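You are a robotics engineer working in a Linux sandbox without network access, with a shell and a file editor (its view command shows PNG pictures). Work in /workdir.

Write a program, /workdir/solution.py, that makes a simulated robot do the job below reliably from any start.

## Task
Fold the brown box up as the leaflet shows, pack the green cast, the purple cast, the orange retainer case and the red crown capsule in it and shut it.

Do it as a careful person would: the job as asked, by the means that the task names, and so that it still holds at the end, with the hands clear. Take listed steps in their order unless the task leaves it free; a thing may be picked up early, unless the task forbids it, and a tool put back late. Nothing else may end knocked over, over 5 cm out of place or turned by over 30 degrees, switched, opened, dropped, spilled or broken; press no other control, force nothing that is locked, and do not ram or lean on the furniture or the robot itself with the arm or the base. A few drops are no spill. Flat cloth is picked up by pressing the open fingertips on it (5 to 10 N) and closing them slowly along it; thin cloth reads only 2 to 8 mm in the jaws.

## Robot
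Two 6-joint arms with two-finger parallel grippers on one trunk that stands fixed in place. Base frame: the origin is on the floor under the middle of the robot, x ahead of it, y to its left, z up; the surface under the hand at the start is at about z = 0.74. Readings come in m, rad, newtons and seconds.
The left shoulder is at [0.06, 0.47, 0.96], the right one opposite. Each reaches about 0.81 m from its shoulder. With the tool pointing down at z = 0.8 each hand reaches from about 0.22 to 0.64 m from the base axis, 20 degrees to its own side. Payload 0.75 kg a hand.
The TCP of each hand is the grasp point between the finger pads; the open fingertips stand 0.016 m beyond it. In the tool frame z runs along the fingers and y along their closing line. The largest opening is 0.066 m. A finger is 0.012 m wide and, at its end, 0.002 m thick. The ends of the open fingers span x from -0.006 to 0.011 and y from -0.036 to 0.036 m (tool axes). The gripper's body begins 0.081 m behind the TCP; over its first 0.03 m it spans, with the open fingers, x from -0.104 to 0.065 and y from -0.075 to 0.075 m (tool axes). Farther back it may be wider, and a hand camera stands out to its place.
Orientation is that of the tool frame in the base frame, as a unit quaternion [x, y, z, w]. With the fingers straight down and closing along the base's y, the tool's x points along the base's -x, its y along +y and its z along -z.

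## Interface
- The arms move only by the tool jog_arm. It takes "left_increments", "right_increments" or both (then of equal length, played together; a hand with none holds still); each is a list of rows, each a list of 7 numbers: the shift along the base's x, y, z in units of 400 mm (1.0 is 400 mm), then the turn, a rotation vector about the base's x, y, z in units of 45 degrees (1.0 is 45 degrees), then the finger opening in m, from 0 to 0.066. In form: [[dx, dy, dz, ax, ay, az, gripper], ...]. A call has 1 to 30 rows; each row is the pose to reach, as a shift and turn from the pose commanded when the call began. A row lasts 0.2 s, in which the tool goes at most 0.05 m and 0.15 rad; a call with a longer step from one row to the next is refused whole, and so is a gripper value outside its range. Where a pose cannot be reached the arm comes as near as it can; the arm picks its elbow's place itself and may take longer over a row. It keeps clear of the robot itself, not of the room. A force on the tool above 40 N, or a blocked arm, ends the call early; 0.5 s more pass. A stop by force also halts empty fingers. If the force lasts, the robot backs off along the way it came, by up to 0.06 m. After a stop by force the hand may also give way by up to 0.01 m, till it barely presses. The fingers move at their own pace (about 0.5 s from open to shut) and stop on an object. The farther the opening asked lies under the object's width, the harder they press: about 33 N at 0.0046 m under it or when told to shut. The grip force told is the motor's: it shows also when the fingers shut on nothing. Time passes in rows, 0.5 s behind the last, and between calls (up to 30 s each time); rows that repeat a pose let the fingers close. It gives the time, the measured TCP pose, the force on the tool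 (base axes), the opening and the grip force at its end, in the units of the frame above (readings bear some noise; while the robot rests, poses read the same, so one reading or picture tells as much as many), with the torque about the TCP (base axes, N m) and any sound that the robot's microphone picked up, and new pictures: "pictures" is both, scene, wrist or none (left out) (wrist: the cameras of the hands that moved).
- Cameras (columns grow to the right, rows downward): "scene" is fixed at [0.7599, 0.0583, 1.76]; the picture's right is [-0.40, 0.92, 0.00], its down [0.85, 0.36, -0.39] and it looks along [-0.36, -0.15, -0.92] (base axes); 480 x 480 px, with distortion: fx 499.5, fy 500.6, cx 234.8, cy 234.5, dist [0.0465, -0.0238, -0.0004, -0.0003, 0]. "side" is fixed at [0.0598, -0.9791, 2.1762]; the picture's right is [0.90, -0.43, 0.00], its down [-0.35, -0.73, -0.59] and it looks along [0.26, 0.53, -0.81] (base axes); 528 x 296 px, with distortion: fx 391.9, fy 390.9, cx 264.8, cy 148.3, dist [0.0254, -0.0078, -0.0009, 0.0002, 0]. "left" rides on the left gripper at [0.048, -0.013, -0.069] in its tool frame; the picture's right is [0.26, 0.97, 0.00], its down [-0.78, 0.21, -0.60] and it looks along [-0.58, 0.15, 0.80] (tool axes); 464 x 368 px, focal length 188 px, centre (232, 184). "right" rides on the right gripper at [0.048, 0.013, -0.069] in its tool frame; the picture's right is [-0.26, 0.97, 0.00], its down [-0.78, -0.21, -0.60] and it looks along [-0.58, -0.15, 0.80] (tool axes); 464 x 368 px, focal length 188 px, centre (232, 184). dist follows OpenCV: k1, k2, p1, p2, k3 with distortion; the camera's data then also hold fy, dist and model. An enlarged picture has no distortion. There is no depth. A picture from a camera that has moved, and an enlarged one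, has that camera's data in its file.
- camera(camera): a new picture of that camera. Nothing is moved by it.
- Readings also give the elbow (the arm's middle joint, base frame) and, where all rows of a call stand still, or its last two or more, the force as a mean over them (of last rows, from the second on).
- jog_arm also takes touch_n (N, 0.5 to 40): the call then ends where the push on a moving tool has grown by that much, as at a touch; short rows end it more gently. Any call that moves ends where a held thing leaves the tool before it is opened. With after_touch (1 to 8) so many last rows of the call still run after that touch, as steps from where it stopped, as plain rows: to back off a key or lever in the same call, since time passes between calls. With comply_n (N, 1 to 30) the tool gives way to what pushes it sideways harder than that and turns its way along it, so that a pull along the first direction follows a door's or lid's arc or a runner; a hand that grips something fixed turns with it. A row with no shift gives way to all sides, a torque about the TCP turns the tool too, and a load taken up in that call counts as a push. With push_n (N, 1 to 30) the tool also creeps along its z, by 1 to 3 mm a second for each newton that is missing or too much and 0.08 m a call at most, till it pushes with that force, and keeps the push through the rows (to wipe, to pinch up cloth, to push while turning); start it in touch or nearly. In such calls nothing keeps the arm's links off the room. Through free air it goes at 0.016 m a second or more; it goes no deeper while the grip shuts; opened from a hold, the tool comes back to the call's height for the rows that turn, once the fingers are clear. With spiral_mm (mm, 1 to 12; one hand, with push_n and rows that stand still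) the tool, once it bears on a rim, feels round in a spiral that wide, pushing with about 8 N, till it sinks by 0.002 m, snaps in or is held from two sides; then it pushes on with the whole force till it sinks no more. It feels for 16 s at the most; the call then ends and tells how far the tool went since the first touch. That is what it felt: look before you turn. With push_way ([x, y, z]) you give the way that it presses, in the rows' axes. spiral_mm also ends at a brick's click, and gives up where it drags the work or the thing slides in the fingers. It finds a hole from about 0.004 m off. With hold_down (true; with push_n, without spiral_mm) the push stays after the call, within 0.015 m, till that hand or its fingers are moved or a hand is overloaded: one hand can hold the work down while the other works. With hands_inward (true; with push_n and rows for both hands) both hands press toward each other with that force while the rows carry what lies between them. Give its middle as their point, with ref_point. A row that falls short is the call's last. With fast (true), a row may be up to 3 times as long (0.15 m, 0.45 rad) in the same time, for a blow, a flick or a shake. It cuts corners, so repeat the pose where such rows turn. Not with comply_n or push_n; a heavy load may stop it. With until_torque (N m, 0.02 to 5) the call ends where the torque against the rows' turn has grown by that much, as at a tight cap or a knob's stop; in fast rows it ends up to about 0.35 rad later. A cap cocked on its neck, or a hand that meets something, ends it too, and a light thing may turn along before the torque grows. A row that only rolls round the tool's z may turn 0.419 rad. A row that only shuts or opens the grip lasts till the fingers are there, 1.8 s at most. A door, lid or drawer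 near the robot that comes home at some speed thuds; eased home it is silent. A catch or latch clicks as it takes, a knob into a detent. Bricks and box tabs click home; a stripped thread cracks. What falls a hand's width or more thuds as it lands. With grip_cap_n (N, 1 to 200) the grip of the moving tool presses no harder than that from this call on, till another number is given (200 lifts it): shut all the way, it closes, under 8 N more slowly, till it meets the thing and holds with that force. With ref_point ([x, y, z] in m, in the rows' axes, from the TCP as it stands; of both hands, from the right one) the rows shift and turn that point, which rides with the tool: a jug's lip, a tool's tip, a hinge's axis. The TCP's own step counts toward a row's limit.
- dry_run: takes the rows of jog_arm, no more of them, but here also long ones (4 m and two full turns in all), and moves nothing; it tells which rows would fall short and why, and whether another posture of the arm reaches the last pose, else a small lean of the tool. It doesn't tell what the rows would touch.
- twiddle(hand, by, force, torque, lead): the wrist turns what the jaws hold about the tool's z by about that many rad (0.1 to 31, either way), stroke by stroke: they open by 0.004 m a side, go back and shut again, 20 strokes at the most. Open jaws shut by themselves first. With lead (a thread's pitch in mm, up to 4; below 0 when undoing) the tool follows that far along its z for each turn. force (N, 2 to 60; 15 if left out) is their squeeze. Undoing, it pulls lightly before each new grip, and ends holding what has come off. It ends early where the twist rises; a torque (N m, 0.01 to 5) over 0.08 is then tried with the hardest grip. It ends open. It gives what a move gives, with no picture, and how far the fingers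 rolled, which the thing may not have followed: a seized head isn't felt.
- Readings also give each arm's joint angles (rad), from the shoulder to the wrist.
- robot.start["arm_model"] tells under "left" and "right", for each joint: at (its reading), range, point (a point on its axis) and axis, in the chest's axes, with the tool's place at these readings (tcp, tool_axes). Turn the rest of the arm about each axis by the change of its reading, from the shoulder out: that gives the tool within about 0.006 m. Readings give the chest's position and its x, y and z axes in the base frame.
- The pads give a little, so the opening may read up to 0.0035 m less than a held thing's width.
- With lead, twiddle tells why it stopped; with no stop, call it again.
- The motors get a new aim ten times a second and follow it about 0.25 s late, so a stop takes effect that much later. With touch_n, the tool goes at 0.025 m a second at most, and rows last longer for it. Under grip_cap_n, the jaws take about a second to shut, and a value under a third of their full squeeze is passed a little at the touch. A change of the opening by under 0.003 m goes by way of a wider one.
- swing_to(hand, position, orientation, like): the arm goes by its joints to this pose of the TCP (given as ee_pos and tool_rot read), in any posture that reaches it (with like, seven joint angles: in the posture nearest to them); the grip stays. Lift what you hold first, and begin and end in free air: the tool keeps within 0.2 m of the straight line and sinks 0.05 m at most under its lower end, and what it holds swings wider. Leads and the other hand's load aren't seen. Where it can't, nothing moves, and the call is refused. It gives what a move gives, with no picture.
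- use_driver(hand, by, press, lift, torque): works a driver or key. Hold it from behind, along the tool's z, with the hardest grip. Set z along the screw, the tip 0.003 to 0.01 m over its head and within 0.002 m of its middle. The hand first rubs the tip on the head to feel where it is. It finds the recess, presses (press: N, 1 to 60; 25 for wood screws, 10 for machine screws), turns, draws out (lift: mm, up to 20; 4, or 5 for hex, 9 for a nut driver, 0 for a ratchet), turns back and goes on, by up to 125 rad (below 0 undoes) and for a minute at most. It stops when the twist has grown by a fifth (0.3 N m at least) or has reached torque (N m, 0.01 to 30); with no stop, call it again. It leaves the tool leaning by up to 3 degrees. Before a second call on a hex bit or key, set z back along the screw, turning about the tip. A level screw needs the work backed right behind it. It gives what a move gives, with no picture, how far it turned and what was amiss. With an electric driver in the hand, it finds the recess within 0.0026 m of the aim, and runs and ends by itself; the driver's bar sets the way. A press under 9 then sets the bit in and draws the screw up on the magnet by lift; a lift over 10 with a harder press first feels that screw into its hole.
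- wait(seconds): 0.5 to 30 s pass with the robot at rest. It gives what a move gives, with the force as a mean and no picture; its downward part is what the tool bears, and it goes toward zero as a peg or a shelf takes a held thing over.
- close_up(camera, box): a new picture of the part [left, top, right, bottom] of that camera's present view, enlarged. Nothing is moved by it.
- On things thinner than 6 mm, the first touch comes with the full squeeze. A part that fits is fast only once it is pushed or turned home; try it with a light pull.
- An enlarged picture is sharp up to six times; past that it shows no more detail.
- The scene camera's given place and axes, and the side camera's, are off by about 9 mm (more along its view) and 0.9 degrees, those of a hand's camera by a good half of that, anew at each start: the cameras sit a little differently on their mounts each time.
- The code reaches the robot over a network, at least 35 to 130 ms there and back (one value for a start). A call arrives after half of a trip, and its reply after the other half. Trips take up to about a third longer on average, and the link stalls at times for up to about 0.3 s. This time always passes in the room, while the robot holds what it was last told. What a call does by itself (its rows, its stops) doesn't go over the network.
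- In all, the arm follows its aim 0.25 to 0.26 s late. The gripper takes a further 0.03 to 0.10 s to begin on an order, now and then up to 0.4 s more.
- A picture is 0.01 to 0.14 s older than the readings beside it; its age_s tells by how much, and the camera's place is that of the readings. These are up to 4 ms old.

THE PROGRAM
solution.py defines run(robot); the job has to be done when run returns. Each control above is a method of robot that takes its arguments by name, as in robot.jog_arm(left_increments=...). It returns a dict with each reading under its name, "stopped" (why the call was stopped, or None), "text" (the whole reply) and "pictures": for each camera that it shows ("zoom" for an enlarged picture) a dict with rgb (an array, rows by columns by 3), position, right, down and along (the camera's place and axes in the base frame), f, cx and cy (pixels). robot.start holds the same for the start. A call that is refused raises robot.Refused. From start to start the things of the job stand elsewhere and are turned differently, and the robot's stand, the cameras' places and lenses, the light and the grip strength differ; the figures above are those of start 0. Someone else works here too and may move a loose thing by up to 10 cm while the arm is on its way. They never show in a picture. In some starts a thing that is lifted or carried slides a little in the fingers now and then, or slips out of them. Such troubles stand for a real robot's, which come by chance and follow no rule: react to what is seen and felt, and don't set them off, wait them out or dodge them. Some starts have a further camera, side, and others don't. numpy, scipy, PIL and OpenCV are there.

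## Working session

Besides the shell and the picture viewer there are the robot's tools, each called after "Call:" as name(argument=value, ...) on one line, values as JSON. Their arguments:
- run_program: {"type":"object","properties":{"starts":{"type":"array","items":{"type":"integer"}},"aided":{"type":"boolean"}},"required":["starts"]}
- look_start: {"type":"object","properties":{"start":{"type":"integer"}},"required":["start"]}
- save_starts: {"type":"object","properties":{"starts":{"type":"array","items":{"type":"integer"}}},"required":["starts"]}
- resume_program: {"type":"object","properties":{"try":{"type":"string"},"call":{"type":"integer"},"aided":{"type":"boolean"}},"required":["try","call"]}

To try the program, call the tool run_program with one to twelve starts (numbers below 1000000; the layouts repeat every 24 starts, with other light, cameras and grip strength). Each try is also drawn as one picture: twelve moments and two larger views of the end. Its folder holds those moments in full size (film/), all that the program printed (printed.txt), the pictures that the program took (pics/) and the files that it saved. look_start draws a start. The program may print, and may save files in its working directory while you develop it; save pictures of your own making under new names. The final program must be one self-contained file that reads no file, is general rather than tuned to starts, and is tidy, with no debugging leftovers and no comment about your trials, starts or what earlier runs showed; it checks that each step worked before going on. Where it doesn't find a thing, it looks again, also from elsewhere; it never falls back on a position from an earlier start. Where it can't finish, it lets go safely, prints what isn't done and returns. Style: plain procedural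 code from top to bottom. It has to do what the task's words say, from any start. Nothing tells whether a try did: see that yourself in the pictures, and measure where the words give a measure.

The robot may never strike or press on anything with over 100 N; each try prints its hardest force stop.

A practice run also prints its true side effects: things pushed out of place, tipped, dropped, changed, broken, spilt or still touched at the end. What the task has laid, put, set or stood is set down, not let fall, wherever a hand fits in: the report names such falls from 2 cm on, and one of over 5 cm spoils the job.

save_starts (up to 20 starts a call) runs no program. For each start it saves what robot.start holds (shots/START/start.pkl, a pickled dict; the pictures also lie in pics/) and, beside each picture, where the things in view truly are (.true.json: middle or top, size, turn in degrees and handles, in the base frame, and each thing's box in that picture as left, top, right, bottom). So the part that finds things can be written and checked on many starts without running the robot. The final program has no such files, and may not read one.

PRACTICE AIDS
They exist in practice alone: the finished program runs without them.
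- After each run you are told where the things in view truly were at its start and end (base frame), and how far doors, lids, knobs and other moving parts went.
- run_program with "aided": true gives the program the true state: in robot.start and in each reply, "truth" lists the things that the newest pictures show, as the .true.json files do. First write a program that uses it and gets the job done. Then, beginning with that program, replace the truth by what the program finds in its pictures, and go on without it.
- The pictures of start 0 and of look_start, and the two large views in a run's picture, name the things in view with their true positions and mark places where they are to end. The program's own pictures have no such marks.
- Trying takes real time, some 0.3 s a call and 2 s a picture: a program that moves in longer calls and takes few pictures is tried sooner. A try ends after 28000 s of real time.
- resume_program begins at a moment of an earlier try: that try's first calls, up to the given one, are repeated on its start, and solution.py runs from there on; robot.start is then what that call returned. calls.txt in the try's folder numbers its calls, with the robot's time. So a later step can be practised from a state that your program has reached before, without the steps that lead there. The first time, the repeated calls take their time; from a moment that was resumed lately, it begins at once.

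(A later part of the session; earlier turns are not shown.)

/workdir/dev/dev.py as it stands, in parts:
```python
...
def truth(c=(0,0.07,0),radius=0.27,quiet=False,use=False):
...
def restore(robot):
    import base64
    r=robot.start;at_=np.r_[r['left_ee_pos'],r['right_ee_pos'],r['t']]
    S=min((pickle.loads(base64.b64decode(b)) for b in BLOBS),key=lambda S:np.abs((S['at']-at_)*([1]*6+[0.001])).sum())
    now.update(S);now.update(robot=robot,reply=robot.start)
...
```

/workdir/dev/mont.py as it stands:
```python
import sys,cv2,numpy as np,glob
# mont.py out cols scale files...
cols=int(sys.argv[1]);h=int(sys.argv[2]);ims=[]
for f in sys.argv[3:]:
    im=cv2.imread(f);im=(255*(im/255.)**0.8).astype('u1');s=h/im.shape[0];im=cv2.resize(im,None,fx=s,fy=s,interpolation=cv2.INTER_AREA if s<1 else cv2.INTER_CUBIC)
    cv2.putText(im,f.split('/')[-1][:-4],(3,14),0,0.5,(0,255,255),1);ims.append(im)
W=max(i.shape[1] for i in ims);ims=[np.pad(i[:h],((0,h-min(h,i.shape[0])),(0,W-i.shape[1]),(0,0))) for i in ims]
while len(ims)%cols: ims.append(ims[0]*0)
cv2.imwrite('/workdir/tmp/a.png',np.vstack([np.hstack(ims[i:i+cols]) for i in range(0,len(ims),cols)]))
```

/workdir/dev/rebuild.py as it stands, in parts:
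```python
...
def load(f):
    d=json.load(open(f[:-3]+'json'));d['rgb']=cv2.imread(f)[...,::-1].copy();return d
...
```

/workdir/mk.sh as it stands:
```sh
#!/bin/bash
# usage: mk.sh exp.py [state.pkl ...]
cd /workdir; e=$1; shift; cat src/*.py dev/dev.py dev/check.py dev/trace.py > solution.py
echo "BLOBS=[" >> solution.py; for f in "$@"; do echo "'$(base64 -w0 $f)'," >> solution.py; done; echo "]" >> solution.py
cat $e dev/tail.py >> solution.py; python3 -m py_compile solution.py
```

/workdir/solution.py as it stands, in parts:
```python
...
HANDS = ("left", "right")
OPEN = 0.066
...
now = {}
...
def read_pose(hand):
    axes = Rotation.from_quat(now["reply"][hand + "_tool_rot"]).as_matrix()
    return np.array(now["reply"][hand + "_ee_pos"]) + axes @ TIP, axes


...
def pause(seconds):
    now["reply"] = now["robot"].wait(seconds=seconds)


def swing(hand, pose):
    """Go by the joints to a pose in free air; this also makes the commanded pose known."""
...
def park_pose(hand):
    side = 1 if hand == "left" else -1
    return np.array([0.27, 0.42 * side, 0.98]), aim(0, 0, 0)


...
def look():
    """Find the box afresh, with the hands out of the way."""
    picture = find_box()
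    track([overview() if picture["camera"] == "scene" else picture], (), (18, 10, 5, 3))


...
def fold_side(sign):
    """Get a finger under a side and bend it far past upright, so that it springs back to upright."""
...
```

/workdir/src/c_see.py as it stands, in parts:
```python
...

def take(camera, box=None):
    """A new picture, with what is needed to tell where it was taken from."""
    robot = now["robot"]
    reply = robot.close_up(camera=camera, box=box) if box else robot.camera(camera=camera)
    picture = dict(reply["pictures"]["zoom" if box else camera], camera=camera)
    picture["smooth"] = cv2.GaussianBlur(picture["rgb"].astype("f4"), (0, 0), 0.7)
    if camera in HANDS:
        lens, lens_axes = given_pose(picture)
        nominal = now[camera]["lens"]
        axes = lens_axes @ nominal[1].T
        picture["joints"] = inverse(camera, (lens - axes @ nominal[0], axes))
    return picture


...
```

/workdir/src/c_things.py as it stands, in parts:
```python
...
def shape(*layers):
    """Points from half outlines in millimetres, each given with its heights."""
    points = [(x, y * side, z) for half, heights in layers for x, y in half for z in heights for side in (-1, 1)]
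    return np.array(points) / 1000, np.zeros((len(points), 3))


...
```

View /workdir/runs/080_start136/film.png

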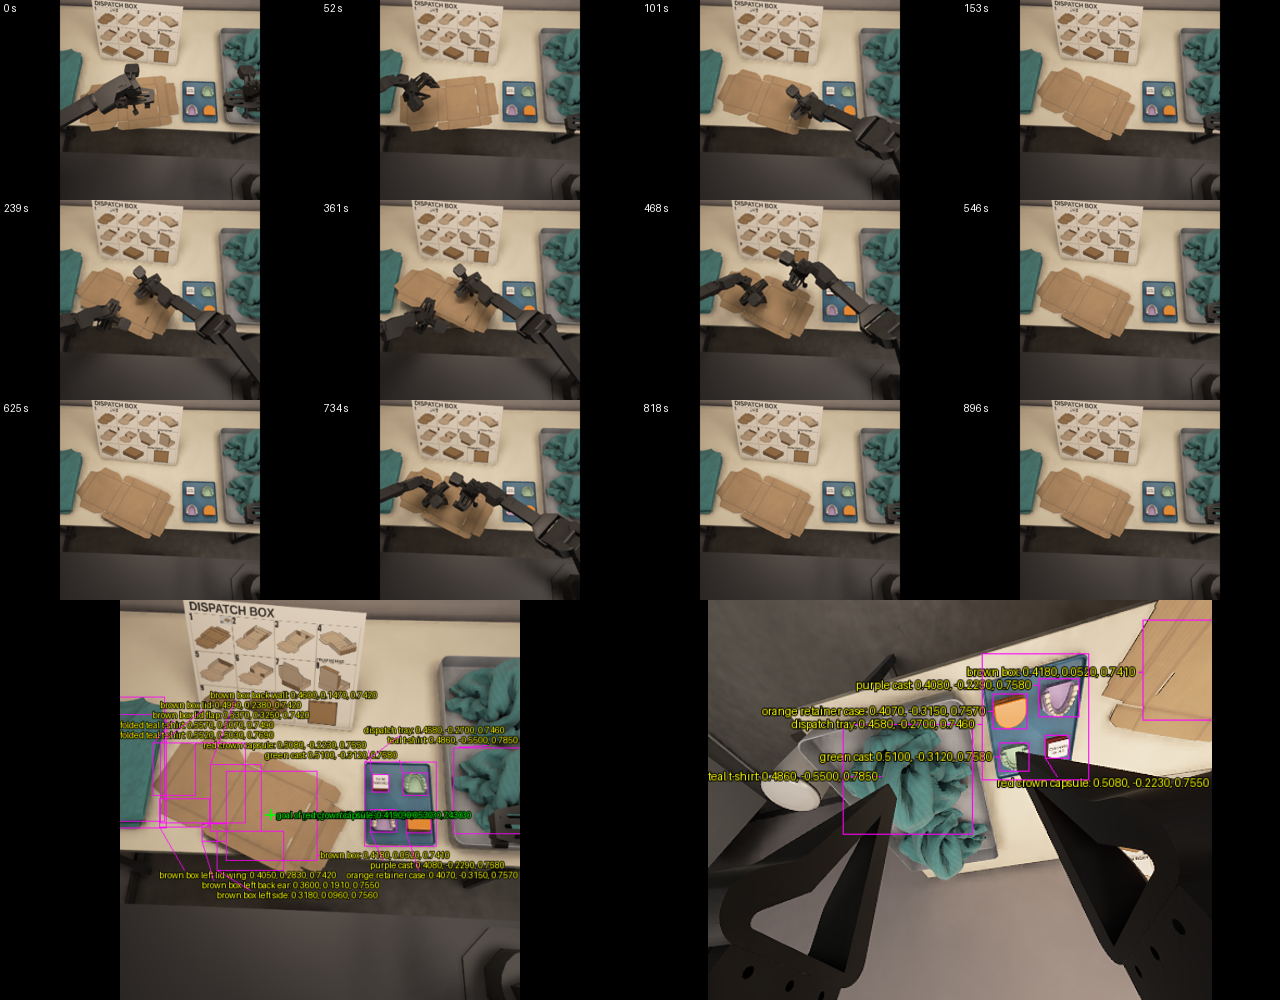

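```bash
cd /workdir && cat src/e_find.py; head -c 1500 runs/080_start136/calls.txt; ls runs/080_start136/pics/*.png | xargs -n1 basename | tr '\n' ' '; ls dev
```

```text
# ---------------------------------------------------------------- finding and placing the box

# Views of the flat blank for the right hand: place over the base, heading, tilt, roll.
VIEWS = [((0.0, -0.03, 0.21), 50, 12, 60), ((0.0, -0.06, 0.13), 90, 30, 90), ((0.03, -0.09, 0.10), 130, 25, 100),
         ((-0.05, -0.05, 0.12), 10, 35, 60), ((-0.03, -0.08, 0.12), 50, 10, -10), ((0.0, -0.05, 0.14), 80, 35, 155)]
X, Y = np.eye(3)[:2]


def wide_views():
    """Pictures of the table: from the scene camera first, then from each hand."""
    yield take("scene")
    for hand, side in (("right", 1), ("left", -1)):
        travel(hand, (np.array([0.38, -0.3 * side, 1.08]), aim(0, 0, 90 * side)), OPEN)
        picture = take(hand)
        park(hand)
        yield picture


def find_box(span=45):
    """Park the hands and search the table for the box; gives the picture that shows it."""
    for hand in HANDS:
        park(hand)
    for picture in wide_views():
        score, place = match_box(picture, now["box"], span)
        if score > 0.6:
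            if (np.abs(place - now["box"]) > [0.008, 0.008, 0.06]).any():
                now["box"] = place
            return picture
    raise Trouble("the box is not to be seen")


def find_table_edge(picture):
    """How far ahead the table begins: the first place behind which all is bright."""
    xs = np.arange(0.14, 0.38, 0.002)
    red = from_above(picture, xs, np.arange(-0.15, 0.3, 0.01), TABLE)[..., 0]
    dark = red < 0.5 * np.percentile(red[-20:], 75)
    dark = cv2.morphologyEx(dark.astype("u1"), cv2.MORPH_OPEN, np.ones((3, 1)))
    edges = xs[::-1][dark[::-1].argmax(0)]
    edges = edges[edges < 0.35]
    return np.percentile(edges, 85) if len(edges) > 5 else 0.3


def survey():
    """Find the blank and calibrate both arms and all cameras on its outline."""
    forget_calibration()
    for hand in HANDS:
        swing(hand, park_pose(hand))
    plain, tips = find_box(180), {}
    pictures = [overview()]
    for hand, side in (("right", 1), ("left", -1)):
        views = []
        for (x, y, z), heading, tilt, roll in VIEWS:
            point = at(0, 0.0 if side > 0 else 0.06, 0) + [x, y * side, z]
            pose = within_reach(hand, (point, aim(heading * side, tilt, roll * side)))
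            if reachable(hand, pose):
                move(hand, [pose], width=OPEN, rest=1)
                pictures.append(take(hand))
                if len(views) < 3:
                    views.append(fingertip_views(hand, pictures[-1]))
        tips[hand] = find_fingertips(hand, pictures[-1], views)
        move(hand, [park_pose(hand)])
    pictures.append(overview())
    agreeing = calibrate(pictures, tips, (30, 24, 14, 8, 5, 4))
    check(min(agreeing) > 40 and 0.7 < agreeing[-1] / agreeing[0] < 1.4, "the pictures of the blank do not agree")
    check(all(np.abs(now[hand]["mount"][3:]).max() < 0.035 for hand in HANDS), "the fingertips are not seen rightly")
    now["edge"] = find_table_edge(plain)


def look():
    """Find the box afresh, with the hands out of the way."""
    picture = find_box()
    track([overview() if picture["camera"] == "scene" else picture], (), (18, 10, 5, 3))


def inspect(back=0.0):
    """A picture of the box from the right hand, from in front and above."""
    pose = within_reach("right", placed((0, back - 0.16, 0.16), aim(90, 0, 90)))
    travel("right", pose, OPEN, 0.16)
    pause(0.5)
    return take("right")


def refine():
    """Make sure that the box which a hand holds is where it was thought to be, and note its small shift."""
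    before = now["box"].copy()
    agreeing = sum(track([overview()], (), (10, 5, 3)).values())
    if agreeing < 40 or (np.abs(now["box"] - before) > [0.012, 0.012, 0.08]).any():
        now["box"] = before
        check(sum(track([take("left"), take("right")], (), (5, 3)).values()) > 40, "the box is not where it was")


def confirm():
    """Make sure that the box has not been moved; for a tiny shift, the look without a hand in the way counts."""
    before = now["box"].copy()
    refine()
    if (np.abs(now["box"] - before) < [0.005, 0.005, 0.03]).all():
        now["box"] = before


def hold(hand, point, axes, force):
    """Press on the box at this point, unless the hand already does."""
    slack = now["reply"][hand + "_force"][2] < 5
    if now[hand]["press"] and (slack or np.linalg.norm(where(hand)[0] - at(*point)) > 0.02):
        release(hand)
    if not now[hand]["press"]:
        press(hand, point, axes, force)
        refine()


def place_blank(x, y, yaw, leeway=1):
    """Drag the blank to where both hands reach what comes next."""
    goal, tolerance = np.array([x, y, np.radians(yaw)]), leeway * np.array([0.008, 0.01, 0.07])
    front = 0.0 if now["angles"].get("front wall") else -0.11
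    for attempt in range(4):
        if (np.abs(goal - now["box"]) < tolerance * (1 + 0.15 * attempt)).all():
            return
        for hand in HANDS:
            park(hand)
        beyond = np.clip((goal - now["box"]) * (0.12 + 0.2 * attempt), -1.5 * tolerance, 1.5 * tolerance)
        drag(goal + beyond, {"right": (0, front, CARD), "left": (0, 0.19, CARD)})
        look()
    check((np.abs(goal - now["box"]) < 2 * tolerance).all(), "the blank does not slide to its place")


def hold_front_wall(x=0.0):
    """Pinch the front wall with the right hand, this far from its middle, and press the box down."""
    pose = placed((x, -0.0782, 0.016), ry(220 * x) @ aim(90, 0, 0))
    if now["right"]["press"] and np.linalg.norm(where("right")[0] - pose[0]) > 0.02:
        release("right")
    if not now["right"]["press"]:
        pinch("right", pose, 0.035)
        move("right", [pose], force=-14 * UP)
        now["right"]["press"] = 14
        refine()


def tip_box(angles, force):
    """Tip the box about its front edge with the hand that holds the front wall."""
    poses = [placed(rx(max(0, angle - 6)) @ [0, 0.0048, 0.016] - 0.083 * Y, aim(90, angle, 0)) for angle in angles]
    move("right", poses, 0.008, force=-force * UP)
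    now["right"]["press"] = force


def place_box():
    """Tow the box by its front wall to where the hands reach its back, its lid and all of its inside."""
    goal, axes = np.array([max(0.385, now["edge"] + 0.075), -0.025, np.radians(-3)]), aim(90, 0, 0)
    for _ in range(2):
        if (np.abs(goal - now["box"]) < [0.012, 0.012, 0.052]).all():
            return
        for hand in HANDS:
            park(hand)
        pinch("right", placed((0, -0.0782, 0.016), axes), 0.035)
        point, now["box"] = in_box(where("right")[0]), goal.copy()
        move("right", [raised(where("right"), 0.003), raised(placed(point, axes), 0.003), placed(point, axes)], 0.008)
        look()
    check((np.abs(goal - now["box"]) < [0.02, 0.02, 0.09]).all(), "the box does not slide to its place")
1 2.4 s swing_to
2 3.5 s swing_to
3 3.6 s camera
4 4.8 s close_up
5 8.2 s jog_arm
6 8.3 s camera
7 8.4 s close_up
8 8.5 s close_up
9 10.6 s jog_arm
10 10.7 s camera
11 10.8 s close_up
12 10.9 s close_up
13 12.6 s jog_arm
14 12.7 s camera
15 12.8 s close_up
16 13.0 s close_up
17 15.9 s jog_arm
18 16.1 s camera
19 19.5 s jog_arm
20 19.6 s camera
21 25.9 s jog_arm
22 26.0 s camera
23 31.6 s jog_arm
24 34.7 s jog_arm
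25 34.8 s camera
26 34.9 s close_up
27 35.0 s close_up
28 37.1 s jog_arm
29 37.2 s camera
30 37.3 s close_up
31 37.4 s close_up
32 39.2 s jog_arm
33 39.3 s camera
34 39.4 s close_up
35 39.6 s close_up
36 42.4 s jog_arm
37 42.5 s camera
38 46.1 s jog_arm
39 46.2 s camera
40 52.4 s jog_arm
41 52.5 s camera
42 58.2 s jog_arm
43 58.3 s close_up
44 68.5 s jog_arm
45 69.7 s jog_arm
46 71.3 s jog_arm
47 74.8 s jog_arm
48 76.2 s jog_arm
49 77.8 s jog_arm
50 81.5 s jog_arm
51 82.5 s jog_arm
52 83.5 s jog_arm
53 85.3 s jog_arm
54 87.1 s jog_arm
55 90.8 s jog_arm
56 94.6 s jog_arm
57 94.7 s camera
58 95.1 s close_up
59 99.3 s jog_arm
60 100.5 s jog_arm
61 102.1 s jog_arm
62 105.8 s jog_arm
63 107.0 s jog_arm
64 108.6 s jog_arm
65 110.4 s jog_arm
66 111.5 s jog_arm
67 112.5 s jog_arm
68 113.5 s jog_arm
69 115.3 s jog_arm
70 117.1 s jog_arm
71 120.7 s jog_arm
72 124.5 s jog_arm
73 124.6 s camera
74 124.9 s close_up
75 129.2 s jog_arm
76 130.4 s jog_arm
77 132.0 s jog_arm
78 135.9 s jog_arm
79 137.3 s jog_arm
80 138.9 s jog_arm
81 140.3 s jog_arm
82 141.3 s jog_arm
83 142.3 s jog_000_left.png 000_right.png 000_scene.png 000_side.png 003_scene.png 004_zoom.png 006_right.png 007_zoom.png 008_zoom.png 011_right.png 012_zoom.png 013_zoom.png 015_right.png 016_zoom.png 017_zoom.png 020_right.png 022_right.png 025_right.png 029_left.png 030_zoom.png 031_zoom.png 034_left.png 035_zoom.png 036_zoom.png 038_left.png 039_zoom.png 040_zoom.png 043_left.png 045_left.png 048_left.png 051_zoom.png 070_scene.png 071_zoom.png 090_scene.png 091_zoom.png 108_scene.png 109_zoom.png 114_zoom.png 127_zoom.png 139_scene.png 140_zoom.png 144_zoom.png 157_zoom.png 169_scene.png 170_zoom.png 174_zoom.png 194_zoom.png 214_scene.png 215_zoom.png 235_scene.png 236_zoom.png 240_zoom.png 254_scene.png 255_zoom.png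 256_zoom.png 259_right.png 261_scene.png 262_zoom.png 266_zoom.png 280_scene.png 281_zoom.png 282_zoom.png 285_right.png 287_scene.png 288_zoom.png 292_zoom.png 305_scene.png 306_zoom.png 307_zoom.png 310_right.png 312_scene.png 313_zoom.png 317_zoom.png 330_scene.png 331_zoom.png 332_zoom.png 335_right.png 337_scene.png 338_zoom.png 342_zoom.png 355_scene.png 356_zoom.png 357_zoom.png 360_right.png 362_scene.png 363_zoom.png 367_zoom.png 380_scene.png 381_zoom.png 382_zoom.png 385_right.png 387_scene.png 388_zoom.png 392_zoom.png 405_scene.png 406_zoom.png 407_zoom.png 410_right.png b_see_old.py
check.py
dev.py
fake.py
fk.sh
lib0.py
mont.py
off.py
reach.py
rebuild.py
resurvey.py
sub.py
tail.py
trace.py
vis0.py
```

```bash
cd /workdir && P=runs/080_start136/pics; python3 dev/mont.py 4 400 $P/109_zoom.png $P/114_zoom.png $P/127_zoom.png $P/140_zoom.png $P/157_zoom.png $P/174_zoom.png $P/194_zoom.png $P/215_zoom.png $P/236_zoom.png $P/240_zoom.png $P/255_zoom.png $P/259_right.png; sed -n '84,260p' runs/080_start136/calls.txt | awk '{printf "%s:%s:%s ", $1,$2,substr($4,1,3)}'; cat dev/dev.py dev/trace.py dev/tail.py dev/rebuild.py; cat tmp/e10.py
```

```text
84:144.2:jog 85:146.0:jog 86:149.4:jog 87:153.3:jog 88:153.4:cam 89:153.7:clo 90:158.5:jog 91:160.1:jog 92:161.8:jog 93:162.0:clo 94:167.3:jog 95:168.9:jog 96:170.6:jog 97:176.4:jog 98:177.9:jog 99:179.4:jog 100:180.4:jog 101:181.4:jog 102:182.4:jog 103:183.4:jog 104:183.5:clo 105:185.5:jog 106:187.1:jog 107:188.7:jog 108:194.6:jog 109:199.4:jog 110:201.4:jog 111:206.2:jog 112:208.1:jog 113:212.7:jog 114:212.8:cam 115:213.1:clo 116:217.9:jog 117:219.1:jog 118:220.7:jog 119:220.8:clo 120:226.2:jog 121:227.8:jog 122:229.4:jog 123:235.2:jog 124:236.7:jog 125:237.8:jog 126:239.2:jog 127:240.8:jog 128:242.0:jog 129:243.1:jog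 130:243.2:clo 131:245.2:jog 132:246.8:jog 133:248.4:jog 134:254.2:jog 135:259.1:jog 136:261.2:jog 137:266.0:jog 138:267.8:jog 139:272.4:jog 140:272.6:cam 141:272.9:clo 142:277.7:jog 143:279.2:jog 144:280.9:jog 145:281.0:clo 146:286.4:jog 147:288.1:jog 148:289.7:jog 149:295.5:jog 150:297.0:jog 151:298.5:jog 152:299.5:jog 153:301.1:jog 154:302.6:jog 155:304.1:jog 156:309.8:wai 157:311.1:jog 158:321.7:wai 159:323.9:jog 160:325.1:jog 161:326.2:jog 162:326.3:clo 163:328.3:jog 164:329.9:jog 165:331.5:jog 166:337.3:jog 167:342.4:jog 168:344.4:jog 169:351.0:wai 170:354.5:jog 171:355.5:jog 172:359.2:wai 173:361.3:jog 174:364.4:jog 175:366.2:jog 176:367.0:jog 177:367.8:swi 178:372.7:jog 179:377.4:jog 180:377.5:cam 181:377.8:clo 182:379.9:jog 183:384.1:jog 184:389.8:jog 185:391.6:jog 186:395.3:jog 187:396.5:jog 188:398.1:jog 189:399.5:jog 190:402.6:jog 191:404.8:jog 192:407.0:jog 193:408.2:jog 194:409.2:jog 195:411.1:jog 196:413.0:jog 197:416.4:jog 198:420.7:jog 199:420.9:cam 200:421.2:clo 201:427.6:jog 202:429.0:jog 203:430.6:jog 204:430.7:clo 205:435.3:jog 206:441.8:jog 207:443.4:jog 208:444.8:jog 209:446.2:jog 210:447.5:jog 211:462.1:wai 212:465.9:jog 213:467.9:jog 214:474.2:jog 215:478.2:jog 216:478.3:cam 217:478.7:clo 218:479.0:clo 219:482.4:jog 220:483.6:wai 221:483.7:cam 222:488.8:jog 223:488.9:cam 224:489.2:clo 225:495.6:jog 226:497.1:jog 227:498.7:jog 228:498.8:clo 229:503.4:jog 230:509.9:jog 231:511.5:jog 232:512.9:jog 233:514.3:jog 234:515.5:jog 235:530.1:wai 236:533.9:jog 237:535.8:jog 238:542.0:jog 239:546.0:jog 240:546.1:cam 241:546.6:clo 242:547.0:clo 243:550.5:jog 244:551.6:wai 245:551.7:cam 246:556.7:jog 247:556.8:cam 248:557.1:clo 249:563.6:jog 250:565.0:jog 251:566.6:jog 252:566.8:clo 253:571.3:jog 254:577.9:jog 255:579.5:jog 256:580.9:jog 257:582.3:jog 258:583.5:jog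 259:598.1:wai 260:602.0:jog 

import pickle, time
np.set_printoptions(suppress=True,precision=4,linewidth=170,legacy='1.25')
_send=send
def send(orders,grips,**o):
    ok=_send(orders,grips,**o);r=now['reply']
    for l in r['text'].split('\n'):
        if not l.startswith(('t:','left_','right_','stops so far','chest','left joints','right joints')): print('   >>',l[:250])
    return ok
def inbox(p):
    o,a=box_pose();return a.T@(p-o)
def mm(v): return (np.array(v)*1000).round(1)
def finger(h,side=0):
    p,R=where(h);return p+R[:,1]*side*now['reply'][h+'_gripper_width']/2
NAMES={'left':'near','right':'far'}
def short(n):
    w=[NAMES.get(x,x) for x in n.split()[2:]]
    return ' '.join(w).replace('lid wing','wing').replace('lid flap','flap')
HIDE=[]
def truth(c=(0,0.07,0),radius=0.27,quiet=False,use=False):
    plain=now['scene']['picture'];px,d=project(plain,camera_pose(plain),at(*c));half=int(min(radius*plain['f']/d[0],240))
    u,v=np.clip(px[0],half,480-half)
    r=now['robot'].close_up(camera='scene',box=[int(u-half),int(v-half),int(u+half),int(v+half)])
    T={t['name']:t for t in r.get('truth',[])};b=T.get('brown box')
    A={short(n):t['now'] for n,t in T.items() if 'now' in t}
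    if use: now['angles'].update(A)
    if not quiet: print('      T',b and (b['centre'],b['yaw'],b['tilt']),' '.join('%s=%.0f'%(''.join(w[0] for w in n.split()) if ' ' in n else n,a) for n,a in A.items() if abs(a)>1.5 and not any(k in n for k in HIDE)))
    return A
def show(pic,name):
    im=pic['rgb'][...,::-1].copy();im=cv2.resize(im,None,fx=2,fy=2,interpolation=cv2.INTER_CUBIC);pose=camera_pose(pic);P=panel_poses();pts=edge_points(P)
    vis=cast_rays(P,pose[0],pts)[0]>0.999;px,d=project(pic,pose,pts[vis])
    for u,v in px[d>0.02]:
        if abs(u)<2000 and abs(v)<2000: cv2.circle(im,(int(2*u+1),int(2*v+1)),1,(255,0,0),-1)
    for u,v in find_edges(pic,pose,P,3)[1]: cv2.circle(im,(int(2*u+1),int(2*v+1)),1,(0,255,0),-1)
    cv2.imwrite(name+'.png',im)
def state():
    S={k:({a:b for a,b in v.items() if a!='picture'} if isinstance(v,dict) else v) for k,v in now.items() if k not in('robot','reply')}
    S['scene']['picture']={k:(v[...,:0] if k=='rgb' else v) for k,v in now['scene']['picture'].items() if k!='smooth'}
    return S
def mark(name):
    r=now['robot'].wait(seconds=0.5);S=state();S['at']=np.r_[r['left_ee_pos'],r['right_ee_pos'],r['t']]
    pickle.dump(S,open(f'state_{name}.pkl','wb'));print('MARK',name,'t',r['t'])
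def restore(robot):
    import base64
    r=robot.start;at_=np.r_[r['left_ee_pos'],r['right_ee_pos'],r['t']]
    S=min((pickle.loads(base64.b64decode(b)) for b in BLOBS),key=lambda S:np.abs((S['at']-at_)*([1]*6+[0.001])).sum())
    now.update(S);now.update(robot=robot,reply=robot.start)
def bx(R): return box_pose()[1]@R
def fp(P,R,side,w=OPEN): return (P-side*R[:,1]*w/2,R)
def rd(h,way=-1):
    r=now['reply'];F=box_pose()[1].T@np.array(r[h+'_force'])
    return 'tip%s w%.1f F%s'%(mm(fingertip(h,way)),opening(h)*1000,F.round().astype(int))

DEPTH=[0];TRUTH=[True];LAST={}
def tline(full=False):
    if not TRUTH[0]: return ''
    plain=now['scene']['picture'];px,d=project(plain,camera_pose(plain),at(0,0.02,0));half=int(min(0.33*plain['f']/d[0],240));u,v=np.clip(px[0],half,480-half)
    r=now['robot'].close_up(camera='scene',box=[int(u-half),int(v-half),int(u+half),int(v+half)])
    T={t['name']:t for t in r.get('truth',[])};b=T.get('brown box');out=[]
    if b: out.append('d(%.0f %.0f %.1f)'%(*(np.array(b['centre'][:2])-now['box'][:2])*1000,b['yaw']-np.degrees(now['box'][2]))+(' tilt%.0f'%b['tilt'] if b['tilt']>1 else ''))
    for n,t in T.items():
        if 'now' in t:
            n=short(n);a=t['now']
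            if abs(a-LAST.get(n,0))>(0.6 if full and abs(a)>3 else 2.5): out.append('%s=%.0f'%(''.join(w[0] for w in n.split()) if ' ' in n else n,a));LAST[n]=a
        elif n in THINGS:
            c=np.array(t['centre'])
            if n in LAST and np.linalg.norm(c-LAST[n])>0.003: out.append('%s@%s y%.0f t%.0f'%(n[:3],mm(in_box(c)).round().astype(int),t['yaw'],t.get('tilt',0)))
            if n not in LAST or np.linalg.norm(c-LAST[n])>0.003: LAST[n]=c
    return ' '.join(out)
def fmt(x):
    if isinstance(x,dict): return '' if 'rgb' in x else 'n=%d'%sum(x.values())
    if isinstance(x,(tuple,list,np.ndarray)): return '('+' '.join(fmt(y) for y in x)+')'
    if isinstance(x,(float,np.floating)): return '%.1f'%(x*1000) if abs(x)<0.6 else '%.2f'%x if abs(x)<4 else '%.0f'%x
    return '' if x is None else str(x)
def trace(name,tr=True,extra=None):
    f=globals()[name]
    def g(*a,**k):
        r=f(*a,**k)
        print('  ',name,*[x for x in a if isinstance(x,str)],fmt(r),extra(*a,**k) if extra else '',tline() if tr else '')
        return r
    globals()[name]=g
def hand_state(h,*a,**k): return 'w%.1f'%(opening(h)*1000)
for n in ('sweep','catch_edge','pinch'): trace(n,n!='catch_edge',hand_state)
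for n in ('bend','lead','refine','set_down','pick'): trace(n)
trace('look',True,lambda:fmt(now['box']))
trace('calibrate',False,lambda *a:str([(np.degrees(now[h]['mount'][3:]).round(1).tolist(),mm(now[h]['mount'][:3]).round().tolist()) for h in HANDS]));trace('grip',False);trace('find_angle',False);trace('find_thing',False);trace('match_box',False) if 0 else 0
trace('check_pinch',True,hand_state)
_track=track
def track(p,loose=(),*a):
    r=_track(p,loose,*a)
    if loose or sum(r.values())<120: print('   track',sum(r.values()),{n:(round(now['angles'][n]),r[n]) for n in loose})
    return r
_match=match_box
def match_box(*a):
    r=_match(*a)
    if r[0]<0.88: print('   match %.2f'%r[0])
    return r
_do=do
def do(title,step,*a):
    print('##',title);r=_do(title,step,*a);print('  =>',r,tline(True))
    if r: mark('%02d'%([s[0] for s in job()].index(title)+1))
    return r
_pause=pause
def pause(t):
    _pause(t)
    if t==12 and now['right']['grip']==0.024: print('   pressed',rd('right'),mm(in_box(where('right')[0])),tline(True))
_run=run
def run(robot):
    import sys,builtins
    log=open('log.txt','w');_p=builtins.print
    def p(*a,**k):
        a=[np.round(x,4) if isinstance(x,(float,tuple)) and not isinstance(x,str) and all(isinstance(y,float) for y in (x if isinstance(x,tuple) else [x])) else x for x in a]
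        _p(*a,file=log,**k);log.flush()
    globals()['print']=p
    try: _run(robot)
    except Trouble as e: _p('TROUBLE',e);p('TROUBLE',e)
# python3 dev/rebuild.py RUNDIR START CALL -> state pkl of an untraced try, from its pictures
import sys,pickle,json,glob,numpy as np,cv2
from scipy.spatial.transform import Rotation
run,start,call=sys.argv[1],sys.argv[2],int(sys.argv[3])
G={};exec(open(run+'/solution.py').read(),G);now=G['now']
files=sorted(f for f in glob.glob(run+'/pics/*.png') if '/000_' not in f)
def load(f):
    d=json.load(open(f[:-3]+'json'));d['rgb']=cv2.imread(f)[...,::-1].copy();return d
class Rb:
    start=pickle.load(open(f'/workdir/shots/{start}/start.pkl','rb'));Refused=KeyboardInterrupt
    def camera(camera):
        f=files.pop(0);assert camera in f,(camera,f);return {'pictures':{camera:load(f)}}
    def close_up(camera,box):
        f=files.pop(0);assert 'zoom' in f,f;return {'pictures':{'zoom':load(f)}}
G['begin'](Rb);now['reply']=dict(Rb.start)
def put(h,pose,**k):
    now['reply'][h+'_tool_rot']=Rotation.from_matrix(pose[1]).as_quat();now['reply'][h+'_ee_pos']=pose[0]-pose[1]@G['TIP'];now[h]['sure']=True
def f(paths,*a,**o):
    for h,p in paths.items(): put(h,p[-1])
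    return True
G['follow']=f;G['swing']=put
G['survey']()
print('box',now['box'],'edge',now['edge'],{h:np.degrees(now[h]['offset']).round(1) for h in ('left','right')})
now['box']=np.array([0.385,-0.028,np.radians(-3)])
now['angles'].update({'far side':89,'near side':89,'front wall':90,'wall top':85,'inner wall':95,'far front ear':90,'near front ear':90,
  'far back ear':84,'near back ear':84,'back wall':41,'lid':-2,'flap':56,'far wing':87,'near wing':87})
import os
if os.environ.get('FLAT'): now['box']=np.array([float(x) for x in os.environ['FLAT'].split(',')])*[1,1,np.pi/180];now['angles'].clear()
if os.environ.get('ANGLES'): now['angles'].update(eval(os.environ['ANGLES']))
S={k:({a:b for a,b in v.items() if a!='picture'} if isinstance(v,dict) else v) for k,v in now.items() if k not in('robot','reply')}
S['scene']['picture']={k:(v[...,:0] if k=='rgb' else v) for k,v in now['scene']['picture'].items() if k!='smooth'}
t=[float(l.split()[1]) for l in open(run+'/calls.txt') if l.split()[0]==str(call)][0]
S['at']=np.r_[np.zeros(6),t]
for h in ('left','right'): S[h]['sure']=False
pickle.dump(S,open(f'{run}/state_{call}.pkl','wb'));print('t',t)
_le=loosen_edge
def loosen_edge(*a):
    _le(*a);print('   RESIDUAL',truth(c=(0.05,0,0),radius=0.25,quiet=True).get('far side'))
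def run(robot):
    restore(robot)
    for h in HANDS: now[h].update(command=read_pose(h),sure=False,press=0,grip=OPEN)
    pause(0.5)
    for h in HANDS: swing(h,park_pose(h))
    look()
    do('crease the sides',crease_sides)
```

View /workdir/tmp/a.png

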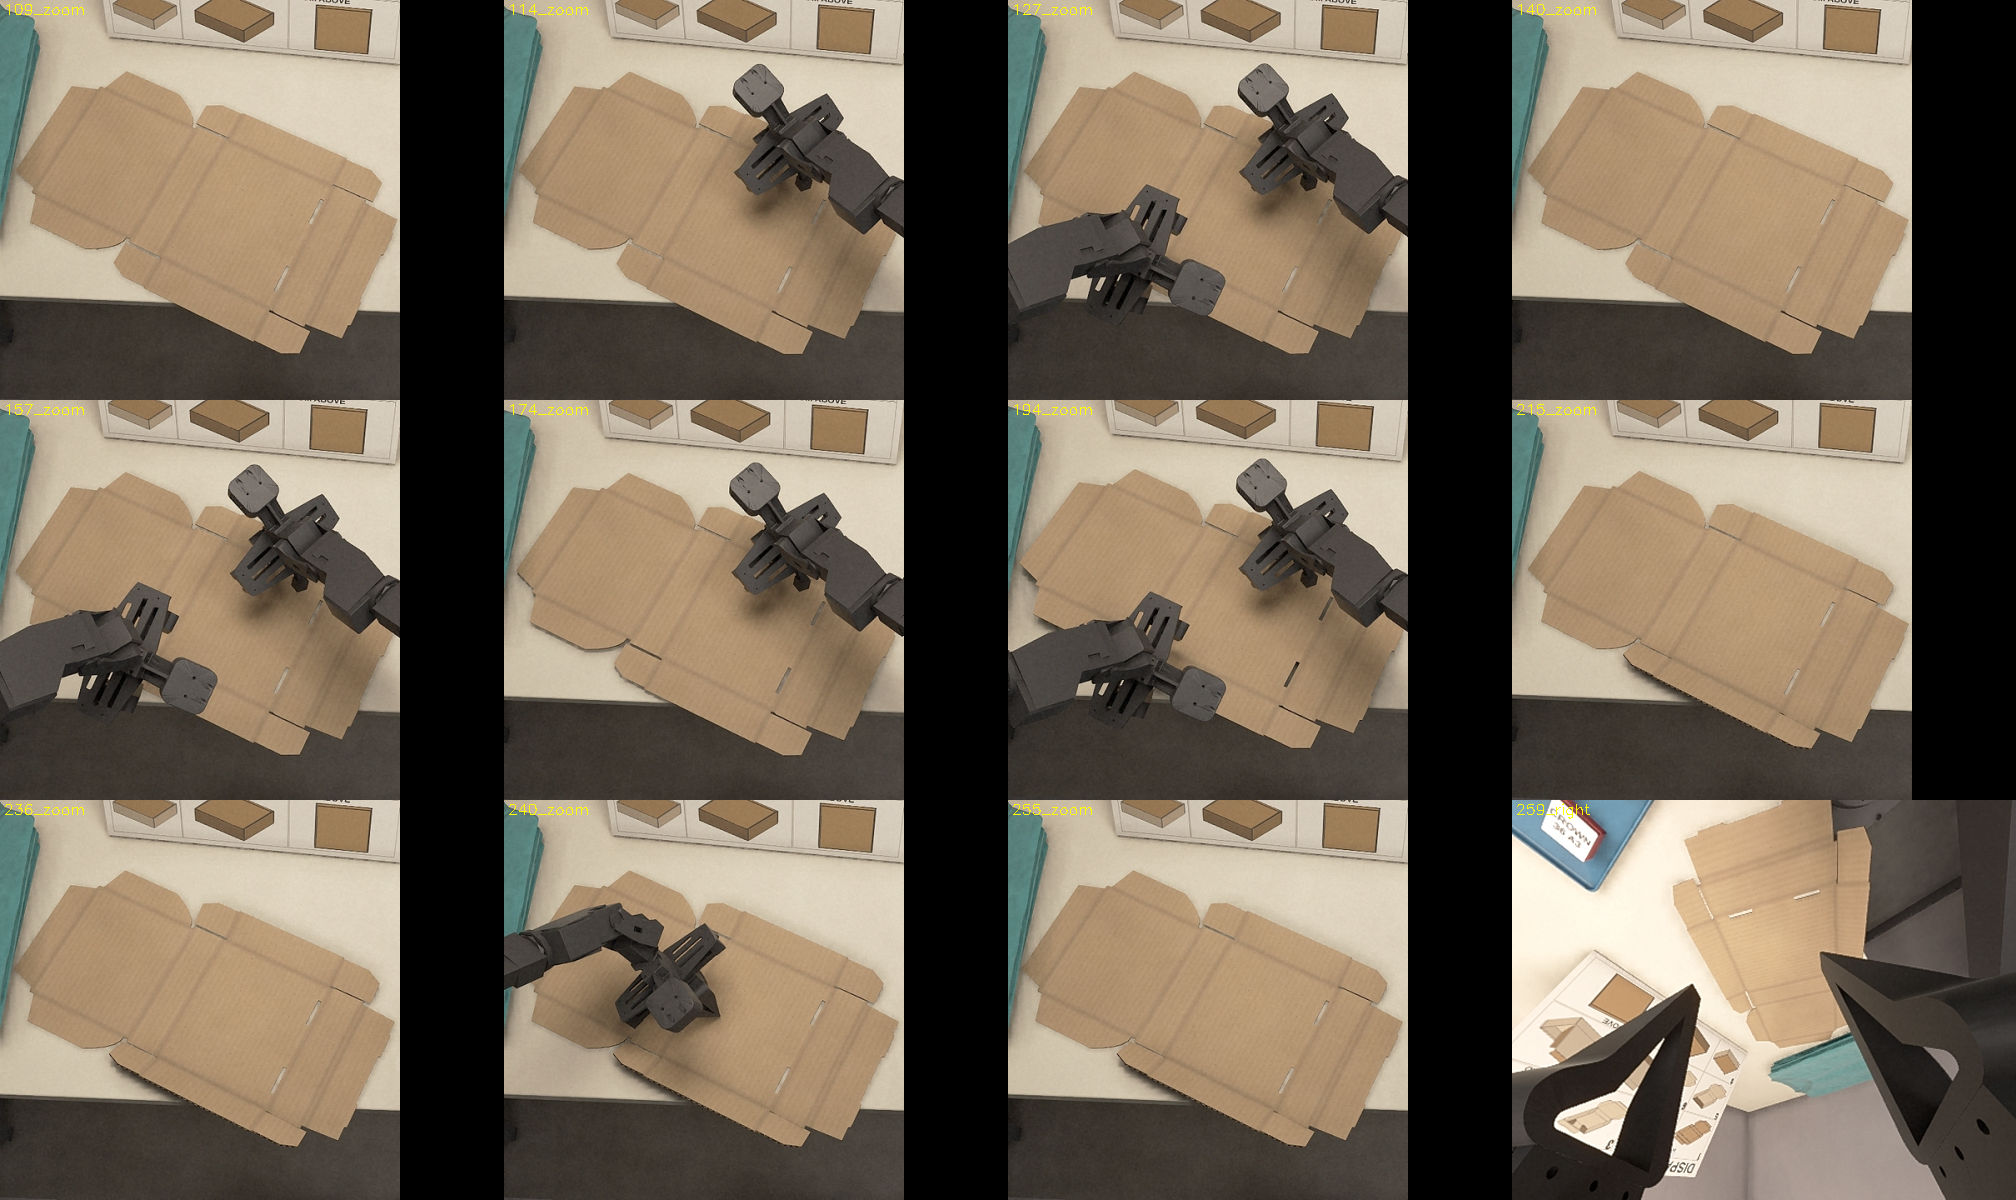

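```bash
cd /workdir && cp solution.py bak/final_079.py && FLAT=0.425,0.045,-25 ANGLES="{'far side':18,'near side':40}" python3 dev/rebuild.py runs/080_start136 136 181 && cat > tmp/e14.py <<'E'
def run(robot):
    restore(robot)
    for h in HANDS: now[h].update(command=read_pose(h),sure=False,press=0,grip=OPEN)
    pause(0.5)
    for h in HANDS: swing(h,park_pose(h))
    look()
    print(truth(c=(0.05,0,0),radius=0.25,quiet=True))
    print('edge',now['edge'])
    try: fold_side(1)
    except Trouble as e: print('TROUBLE',e)
    print(truth(c=(0.05,0,0),radius=0.25,quiet=True))
E
./mk.sh tmp/e14.py runs/080_start136/state_181.pkl
```

```text
box [0.45001909 0.01730097 0.14919676] edge 0.31200000000000017 {'left': array([ 0.1,  0. , -0.1, -1.5, -2.1, -1.8]), 'right': array([-0.8,  0.6, -1.1,  0.2,  1.9, -3. ])}
t 377.8
```

Call:
resume_program(try="080_start136", call=181, aided=true)

```text
start 136: the program ran to its end; ended at 474 s after 53 calls; force stops 0; side effects: none; picture: runs/081_start136/film.png
truly, at the start (base frame, m): brown box middle [0.446, 0.021, 0.741], turned 9.0 degrees; green cast middle [0.51, -0.312, 0.758], turned 91.0 degrees; brown box inside top [0.446, 0.023, 0.743], turned 9.0 degrees; purple cast middle [0.408, -0.229, 0.758], turned 91.0 degrees; orange retainer case middle [0.407, -0.315, 0.757], turned 91.0 degrees; red crown capsule middle [0.508, -0.223, 0.755], turned 91.0 degrees; brown box left side middle [0.333, 0.003, 0.741], turned to 0.0 degrees (shut 90.0, open 0.0); brown box left back ear middle [0.317, 0.105, 0.741], turned to 0.0 degrees (shut 90.0, open 0.0); brown box left front ear middle [0.35, -0.102, 0.741], turned to -0.0 degrees (shut 90.0, open 0.0); brown box back wall middle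 [0.429, 0.124, 0.741], turned to -0.0 degrees (shut 90.0, open 0.0); brown box front wall middle [0.462, -0.082, 0.741], turned to -0.0 degrees (shut 90.0, open 0.0); dispatch tray middle [0.458, -0.27, 0.746], turned 91.0 degrees; brown box wall top middle [0.466, -0.107, 0.741], turned to -0.0 degrees (shut 90.0, open 0.0); brown box left lid wing middle [0.31, 0.208, 0.741], turned to 0.0 degrees (shut 90.0, open 0.0); brown box inner wall middle [0.471, -0.132, 0.741], turned to 0.0 degrees (shut 90.0, open 0.0); teal t-shirt middle [0.486, -0.55, 0.785], its own corners (two of the hem, then the upper outer ends) [[0.53, -0.414, 0.746], [0.505, -0.55, 0.745], [0.409, -0.464, 0.747], [0.565, -0.48, 0.745]], the middle of its top edge [0.477, -0.689, 0.753], 13% lying open
truly, at the end (base frame, m): brown box middle [0.417, 0.049, 0.741], turned -24.0 degrees; green cast middle [0.51, -0.312, 0.758], turned 91.0 degrees; brown box inside top [0.418, 0.051, 0.743], turned -24.0 degrees; purple cast middle [0.408, -0.229, 0.758], turned 91.0 degrees; orange retainer case middle [0.407, -0.315, 0.757], turned 91.0 degrees; red crown capsule middle [0.508, -0.223, 0.755], turned 91.0 degrees; brown box inner wall middle [0.353, -0.093, 0.742], turned to -0.0 degrees (shut 90.0, open 0.0); brown box wall top middle [0.364, -0.069, 0.742], turned to 0.5 degrees (shut 90.0, open 0.0); brown box front wall middle [0.374, -0.046, 0.742], turned to 0.0 degrees (shut 90.0, open 0.0); brown box right front ear middle [0.473, -0.087, 0.765], turned to -34.6 degrees (shut 90.0, open 0.0); brown box left front ear middle [0.274, -0.004, 0.756], turned to -0.6 degrees (shut 90.0, open 0.0); brown box right side middle [0.499, 0.013, 0.764], turned to 93.3 degrees (shut 90.0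, open 0.0); brown box left side middle [0.317, 0.094, 0.756], turned to 39.3 degrees (shut 90.0, open 0.0); dispatch tray middle [0.458, -0.27, 0.746], turned 91.0 degrees; brown box back wall middle [0.459, 0.145, 0.742], turned to 0.1 degrees (shut 90.0, open 0.0); brown box right back ear middle [0.553, 0.097, 0.765], turned to -36.4 degrees (shut 90.0, open 0.0)
truly, parts that move: brown box left side turns from 90 (shut) to 0 (open) degrees: 0 at the start, -0.1 to 73.1 on the way, 39.3 at the end; brown box left back ear turns from 90 (shut) to 0 (open) degrees: 0 at the start, -0.6 to 0.1 on the way, -0.6 at the end; brown box left front ear turns from 90 (shut) to 0 (open) degrees: -0 at the start, -0.6 to 0.1 on the way, -0.6 at the end; brown box back wall turns from 90 (shut) to 0 (open) degrees: -0 at the start, -0.1 to 13.2 on the way, 0.1 at the end; brown box front wall turns from 90 (shut) to 0 (open) degrees: -0 at the start, -0.1 to 1.7 on the way, 0 at the end; brown box wall top turns from 90 (shut) to 0 (open) degrees: -0 at the start, -0 to 0.7 on the way, 0.5 at the end; brown box left lid wing turns from 90 (shut) to 0 (open) degrees: 0 at the start, 0 to 0.5 on the way, 0.3 at the end; brown box inner wall turns from 90 (shut) to 0 (open) degrees: 0 at the start, 0 to 0 on the way, -0 at the end
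```

```bash
cd /workdir && cat runs/081_start136/log.txt; cat runs/081_start136/calls.txt | tail -53 | awk '{printf "%s:%s:%s ", $1,$2,substr($4,1,3)}'
```

```text
   look  (421.4 34.6 -425.6) d(-4 3 0.4) ns=39
{'near wing': 0.4, 'near back ear': -0.6, 'flap': -0.5, 'lid': 0.1, 'near side': 39.3, 'inner wall': -0.0}
edge 0.312
   look  (422.2 45.3 -424.5) d(-4 4 0.3)
   refine   d(-4 4 0.3) fs=16
   sweep right (136 32.7) w66.0 d(-4 4 0.3) ffe=-13 fs=142 fbe=-13
   sweep right (141 32.5) w66.0 d(-4 4 0.3) ffe=-26 fs=146 fbe=-26
   sweep right (143 32.5) w66.0 d(-4 4 0.3) ffe=-35 fbe=-35
   sweep right (149 32.4) w66.0 d(-4 4 0.3) ffe=-59 fs=156 fbe=-59
   bend right   d(-5 4 0.3) ffe=-62 fbe=-65
   sweep right (67 58.9) w66.0 d(-5 4 0.3) ffe=-35 fs=93 fbe=-36
   look  (419.4 46.5 -436.9) d(-2 2 1.0)
   find_angle far side 90  
{'inner wall': -0.0, 'wall top': 0.5, 'front wall': 0.0, 'far front ear': -34.6, 'near front ear': -0.6, 'far side': 93.3, 'near side': 39.3, 'back wall': 0.1, 'far back ear': -36.4}
182:378.9:wai 183:379.8:swi 184:380.9:swi 185:381.0:cam 186:381.3:clo 187:381.6:clo 188:381.7:clo 189:385.8:jog 190:387.2:jog 191:388.9:jog 192:392.6:jog 193:394.0:jog 194:395.6:jog 195:396.9:jog 196:397.9:jog 197:398.9:jog 198:400.8:jog 199:402.6:jog 200:406.1:jog 201:410.1:jog 202:410.2:cam 203:410.6:clo 204:410.9:clo 205:417.3:jog 206:418.7:jog 207:420.4:jog 208:420.5:clo 209:420.9:clo 210:425.2:jog 211:431.7:jog 212:431.8:clo 213:432.9:jog 214:433.0:clo 215:433.8:jog 216:433.9:clo 217:434.8:jog 218:434.9:clo 219:436.0:jog 220:450.6:wai 221:450.8:clo 222:454.5:jog 223:454.6:clo 224:456.5:jog 225:462.8:jog 226:467.0:jog 227:467.1:cam 228:467.5:clo 229:467.8:clo 230:468.0:clo 231:471.3:jog 232:472.4:wai 233:472.5:cam 234:474.0:clo 
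```

```bash
cd /workdir && cat > tmp/o1.py <<'E'
import pickle,json,numpy as np,cv2,glob
G={};exec(open('bak/final_079.py').read(),G);now=G['now']
S=pickle.load(open('runs/080_start136/state_181.pkl','rb'));now.update(S)
src=open('src/c_see.py').read()
print(src[src.index('def take'):src.index('def take')+1500])
print(src[src.index('def track'):])
E
python3 tmp/o1.py | head -150
```

```text
def take(camera, box=None):
    """A new picture, with what is needed to tell where it was taken from."""
    robot = now["robot"]
    reply = robot.close_up(camera=camera, box=box) if box else robot.camera(camera=camera)
    picture = dict(reply["pictures"]["zoom" if box else camera], camera=camera)
    picture["smooth"] = cv2.GaussianBlur(picture["rgb"].astype("f4"), (0, 0), 0.7)
    if camera in HANDS:
        lens, lens_axes = given_pose(picture)
        nominal = now[camera]["lens"]
        axes = lens_axes @ nominal[1].T
        picture["joints"] = inverse(camera, (lens - axes @ nominal[0], axes))
    return picture


def camera_pose(picture, offset=None, mount=None):
    """Where the camera truly was, by the calibration."""
    camera = picture["camera"]
    mount = now[camera]["mount"] if mount is None else mount
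    if camera not in HANDS:
        point, axes = given_pose(picture)
        return point + mount[:3], turn(mount[3:]) @ axes
    offset = now[camera]["offset"] if offset is None else offset
    point, axes = forward(camera, picture["joints"] + offset)
    lens, lens_axes = now[camera]["lens"]
    return point + axes @ (lens + mount[:3]), axes @ turn(mount[3:]) @ lens_axes


def project(picture, pose, points):
    """Pixels and depths of points."""
    d = (np.atleast_2d(points) - pose[0]) @ pose[1]
    x, y = (d[:, :2] / np.maximum(d[:, 2:], 1e-3)).T
    if picture.get("dist") is not None:
        k = picture["dist"]
        r = np.minimum(x * x + y * y, 1.
def track(pictures, loose=(), reaches=(14, 8, 4, 3)):
    """Fit the box's place and the angles of the loose panels to pictures; gives the edge samples that agree."""
    cameras = [camera_pose(picture) for picture in pictures]
    x = usual = np.r_[now["box"], [now["angles"].get(name, 0) for name in loose]]
    leeway = np.array([0.01, 0.01, 0.05] + [15] * len(loose))

    def errors(x, edges):
        points = edge_points(panel_poses(x[:3], dict(zip(loose, x[3:]))))
        return np.concatenate([edge_errors(picture, pose, points, found)
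                               for picture, pose, found in zip(pictures, cameras, edges)] + [(x - usual) / leeway])

    for reach in reaches:
        poses = panel_poses(x[:3], dict(zip(loose, x[3:])))
        edges = [find_edges(picture, pose, poses, reach) for picture, pose in zip(pictures, cameras)]
        fit = least_squares(errors, x, loss="cauchy", f_scale=reach / 3, x_scale=leeway, args=(edges,), max_nfev=10)
        x = fit.x
    now["box"] = x[:3].copy()
    now["angles"].update(zip(loose, x[3:]))
    owners = np.concatenate([[name] * len(panel["points"]) for name, panel in PANELS.items()])
    owners = owners[np.concatenate([found[0] for found in edges])][np.abs(fit.fun[:-len(x)]) < 1.5]
    return {name: int((owners == name).sum()) for name in PANELS}


def find_angles(pictures, candidates):
    """Try sets of hinge angles and keep the one whose outline agrees best with the pictures."""
    scores = np.zeros(len(candidates))
    for picture in pictures:
        pose = camera_pose(picture)
        for i, angles in enumerate(candidates):
            poses = panel_poses(angles=angles)
            edges = find_edges(picture, pose, poses, 4)
            scores[i] += np.exp(-(edge_errors(picture, pose, edge_points(poses), edges) / 3) ** 2).sum()
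    now["angles"].update(candidates[scores.argmax()])


def find_angle(pictures, name, candidates):
    """The best of these angles for one hinge."""
    find_angles(pictures, [{name: float(angle)} for angle in candidates])
    return now["angles"][name]


def close_view(middle, radius):
    """An enlarged picture of a place from the scene camera."""
    plain = now["scene"]["picture"]
    pixels, depth = project(plain, camera_pose(plain), middle)
    size = plain["rgb"].shape[1::-1]
    half = int(min(radius * plain["f"] / depth[0], min(size) / 2))
    u, v = np.clip(pixels[0], half, np.array(size) - half).astype(int)
    return take("scene", [int(u - half), int(v - half), int(u + half), int(v + half)])


def overview():
    """An enlarged picture of the whole box from the scene camera."""
    return close_view(at(0, 0.07, 0), 0.27)
```

```bash
cd /workdir && ls runs/081_start136/pics/*.png | xargs -n1 basename | tr '\n' ' '; python3 - <<'E'
import cv2,numpy as np
P='runs/080_start136/pics/'
ims=[]
for n in ('140_zoom','215_zoom','236_zoom','240_zoom','255_zoom','281_zoom'):
    im=cv2.imread(P+n+'.png');h,w=im.shape[:2]
    c=im[int(.15*h):int(.62*h),int(.42*w):];c=cv2.resize(c,None,fx=560/c.shape[1],fy=560/c.shape[1],interpolation=cv2.INTER_CUBIC);cv2.putText(c,n,(3,14),0,.5,(0,0,255),1);ims.append(c[:440])
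cv2.imwrite('tmp/a.png',np.vstack([np.hstack(ims[:3]),np.hstack(ims[3:])]))
E
```

```text
218_zoom.png 223_scene.png 224_zoom.png 225_zoom.png 226_zoom.png 241_scene.png 242_zoom.png 243_zoom.png 247_zoom.png 248_zoom.png 251_zoom.png 254_zoom.png 256_zoom.png 258_zoom.png 261_zoom.png 263_zoom.png 268_scene.png 269_zoom.png 270_zoom.png 271_zoom.png 274_right.png 275_zoom.png 
```

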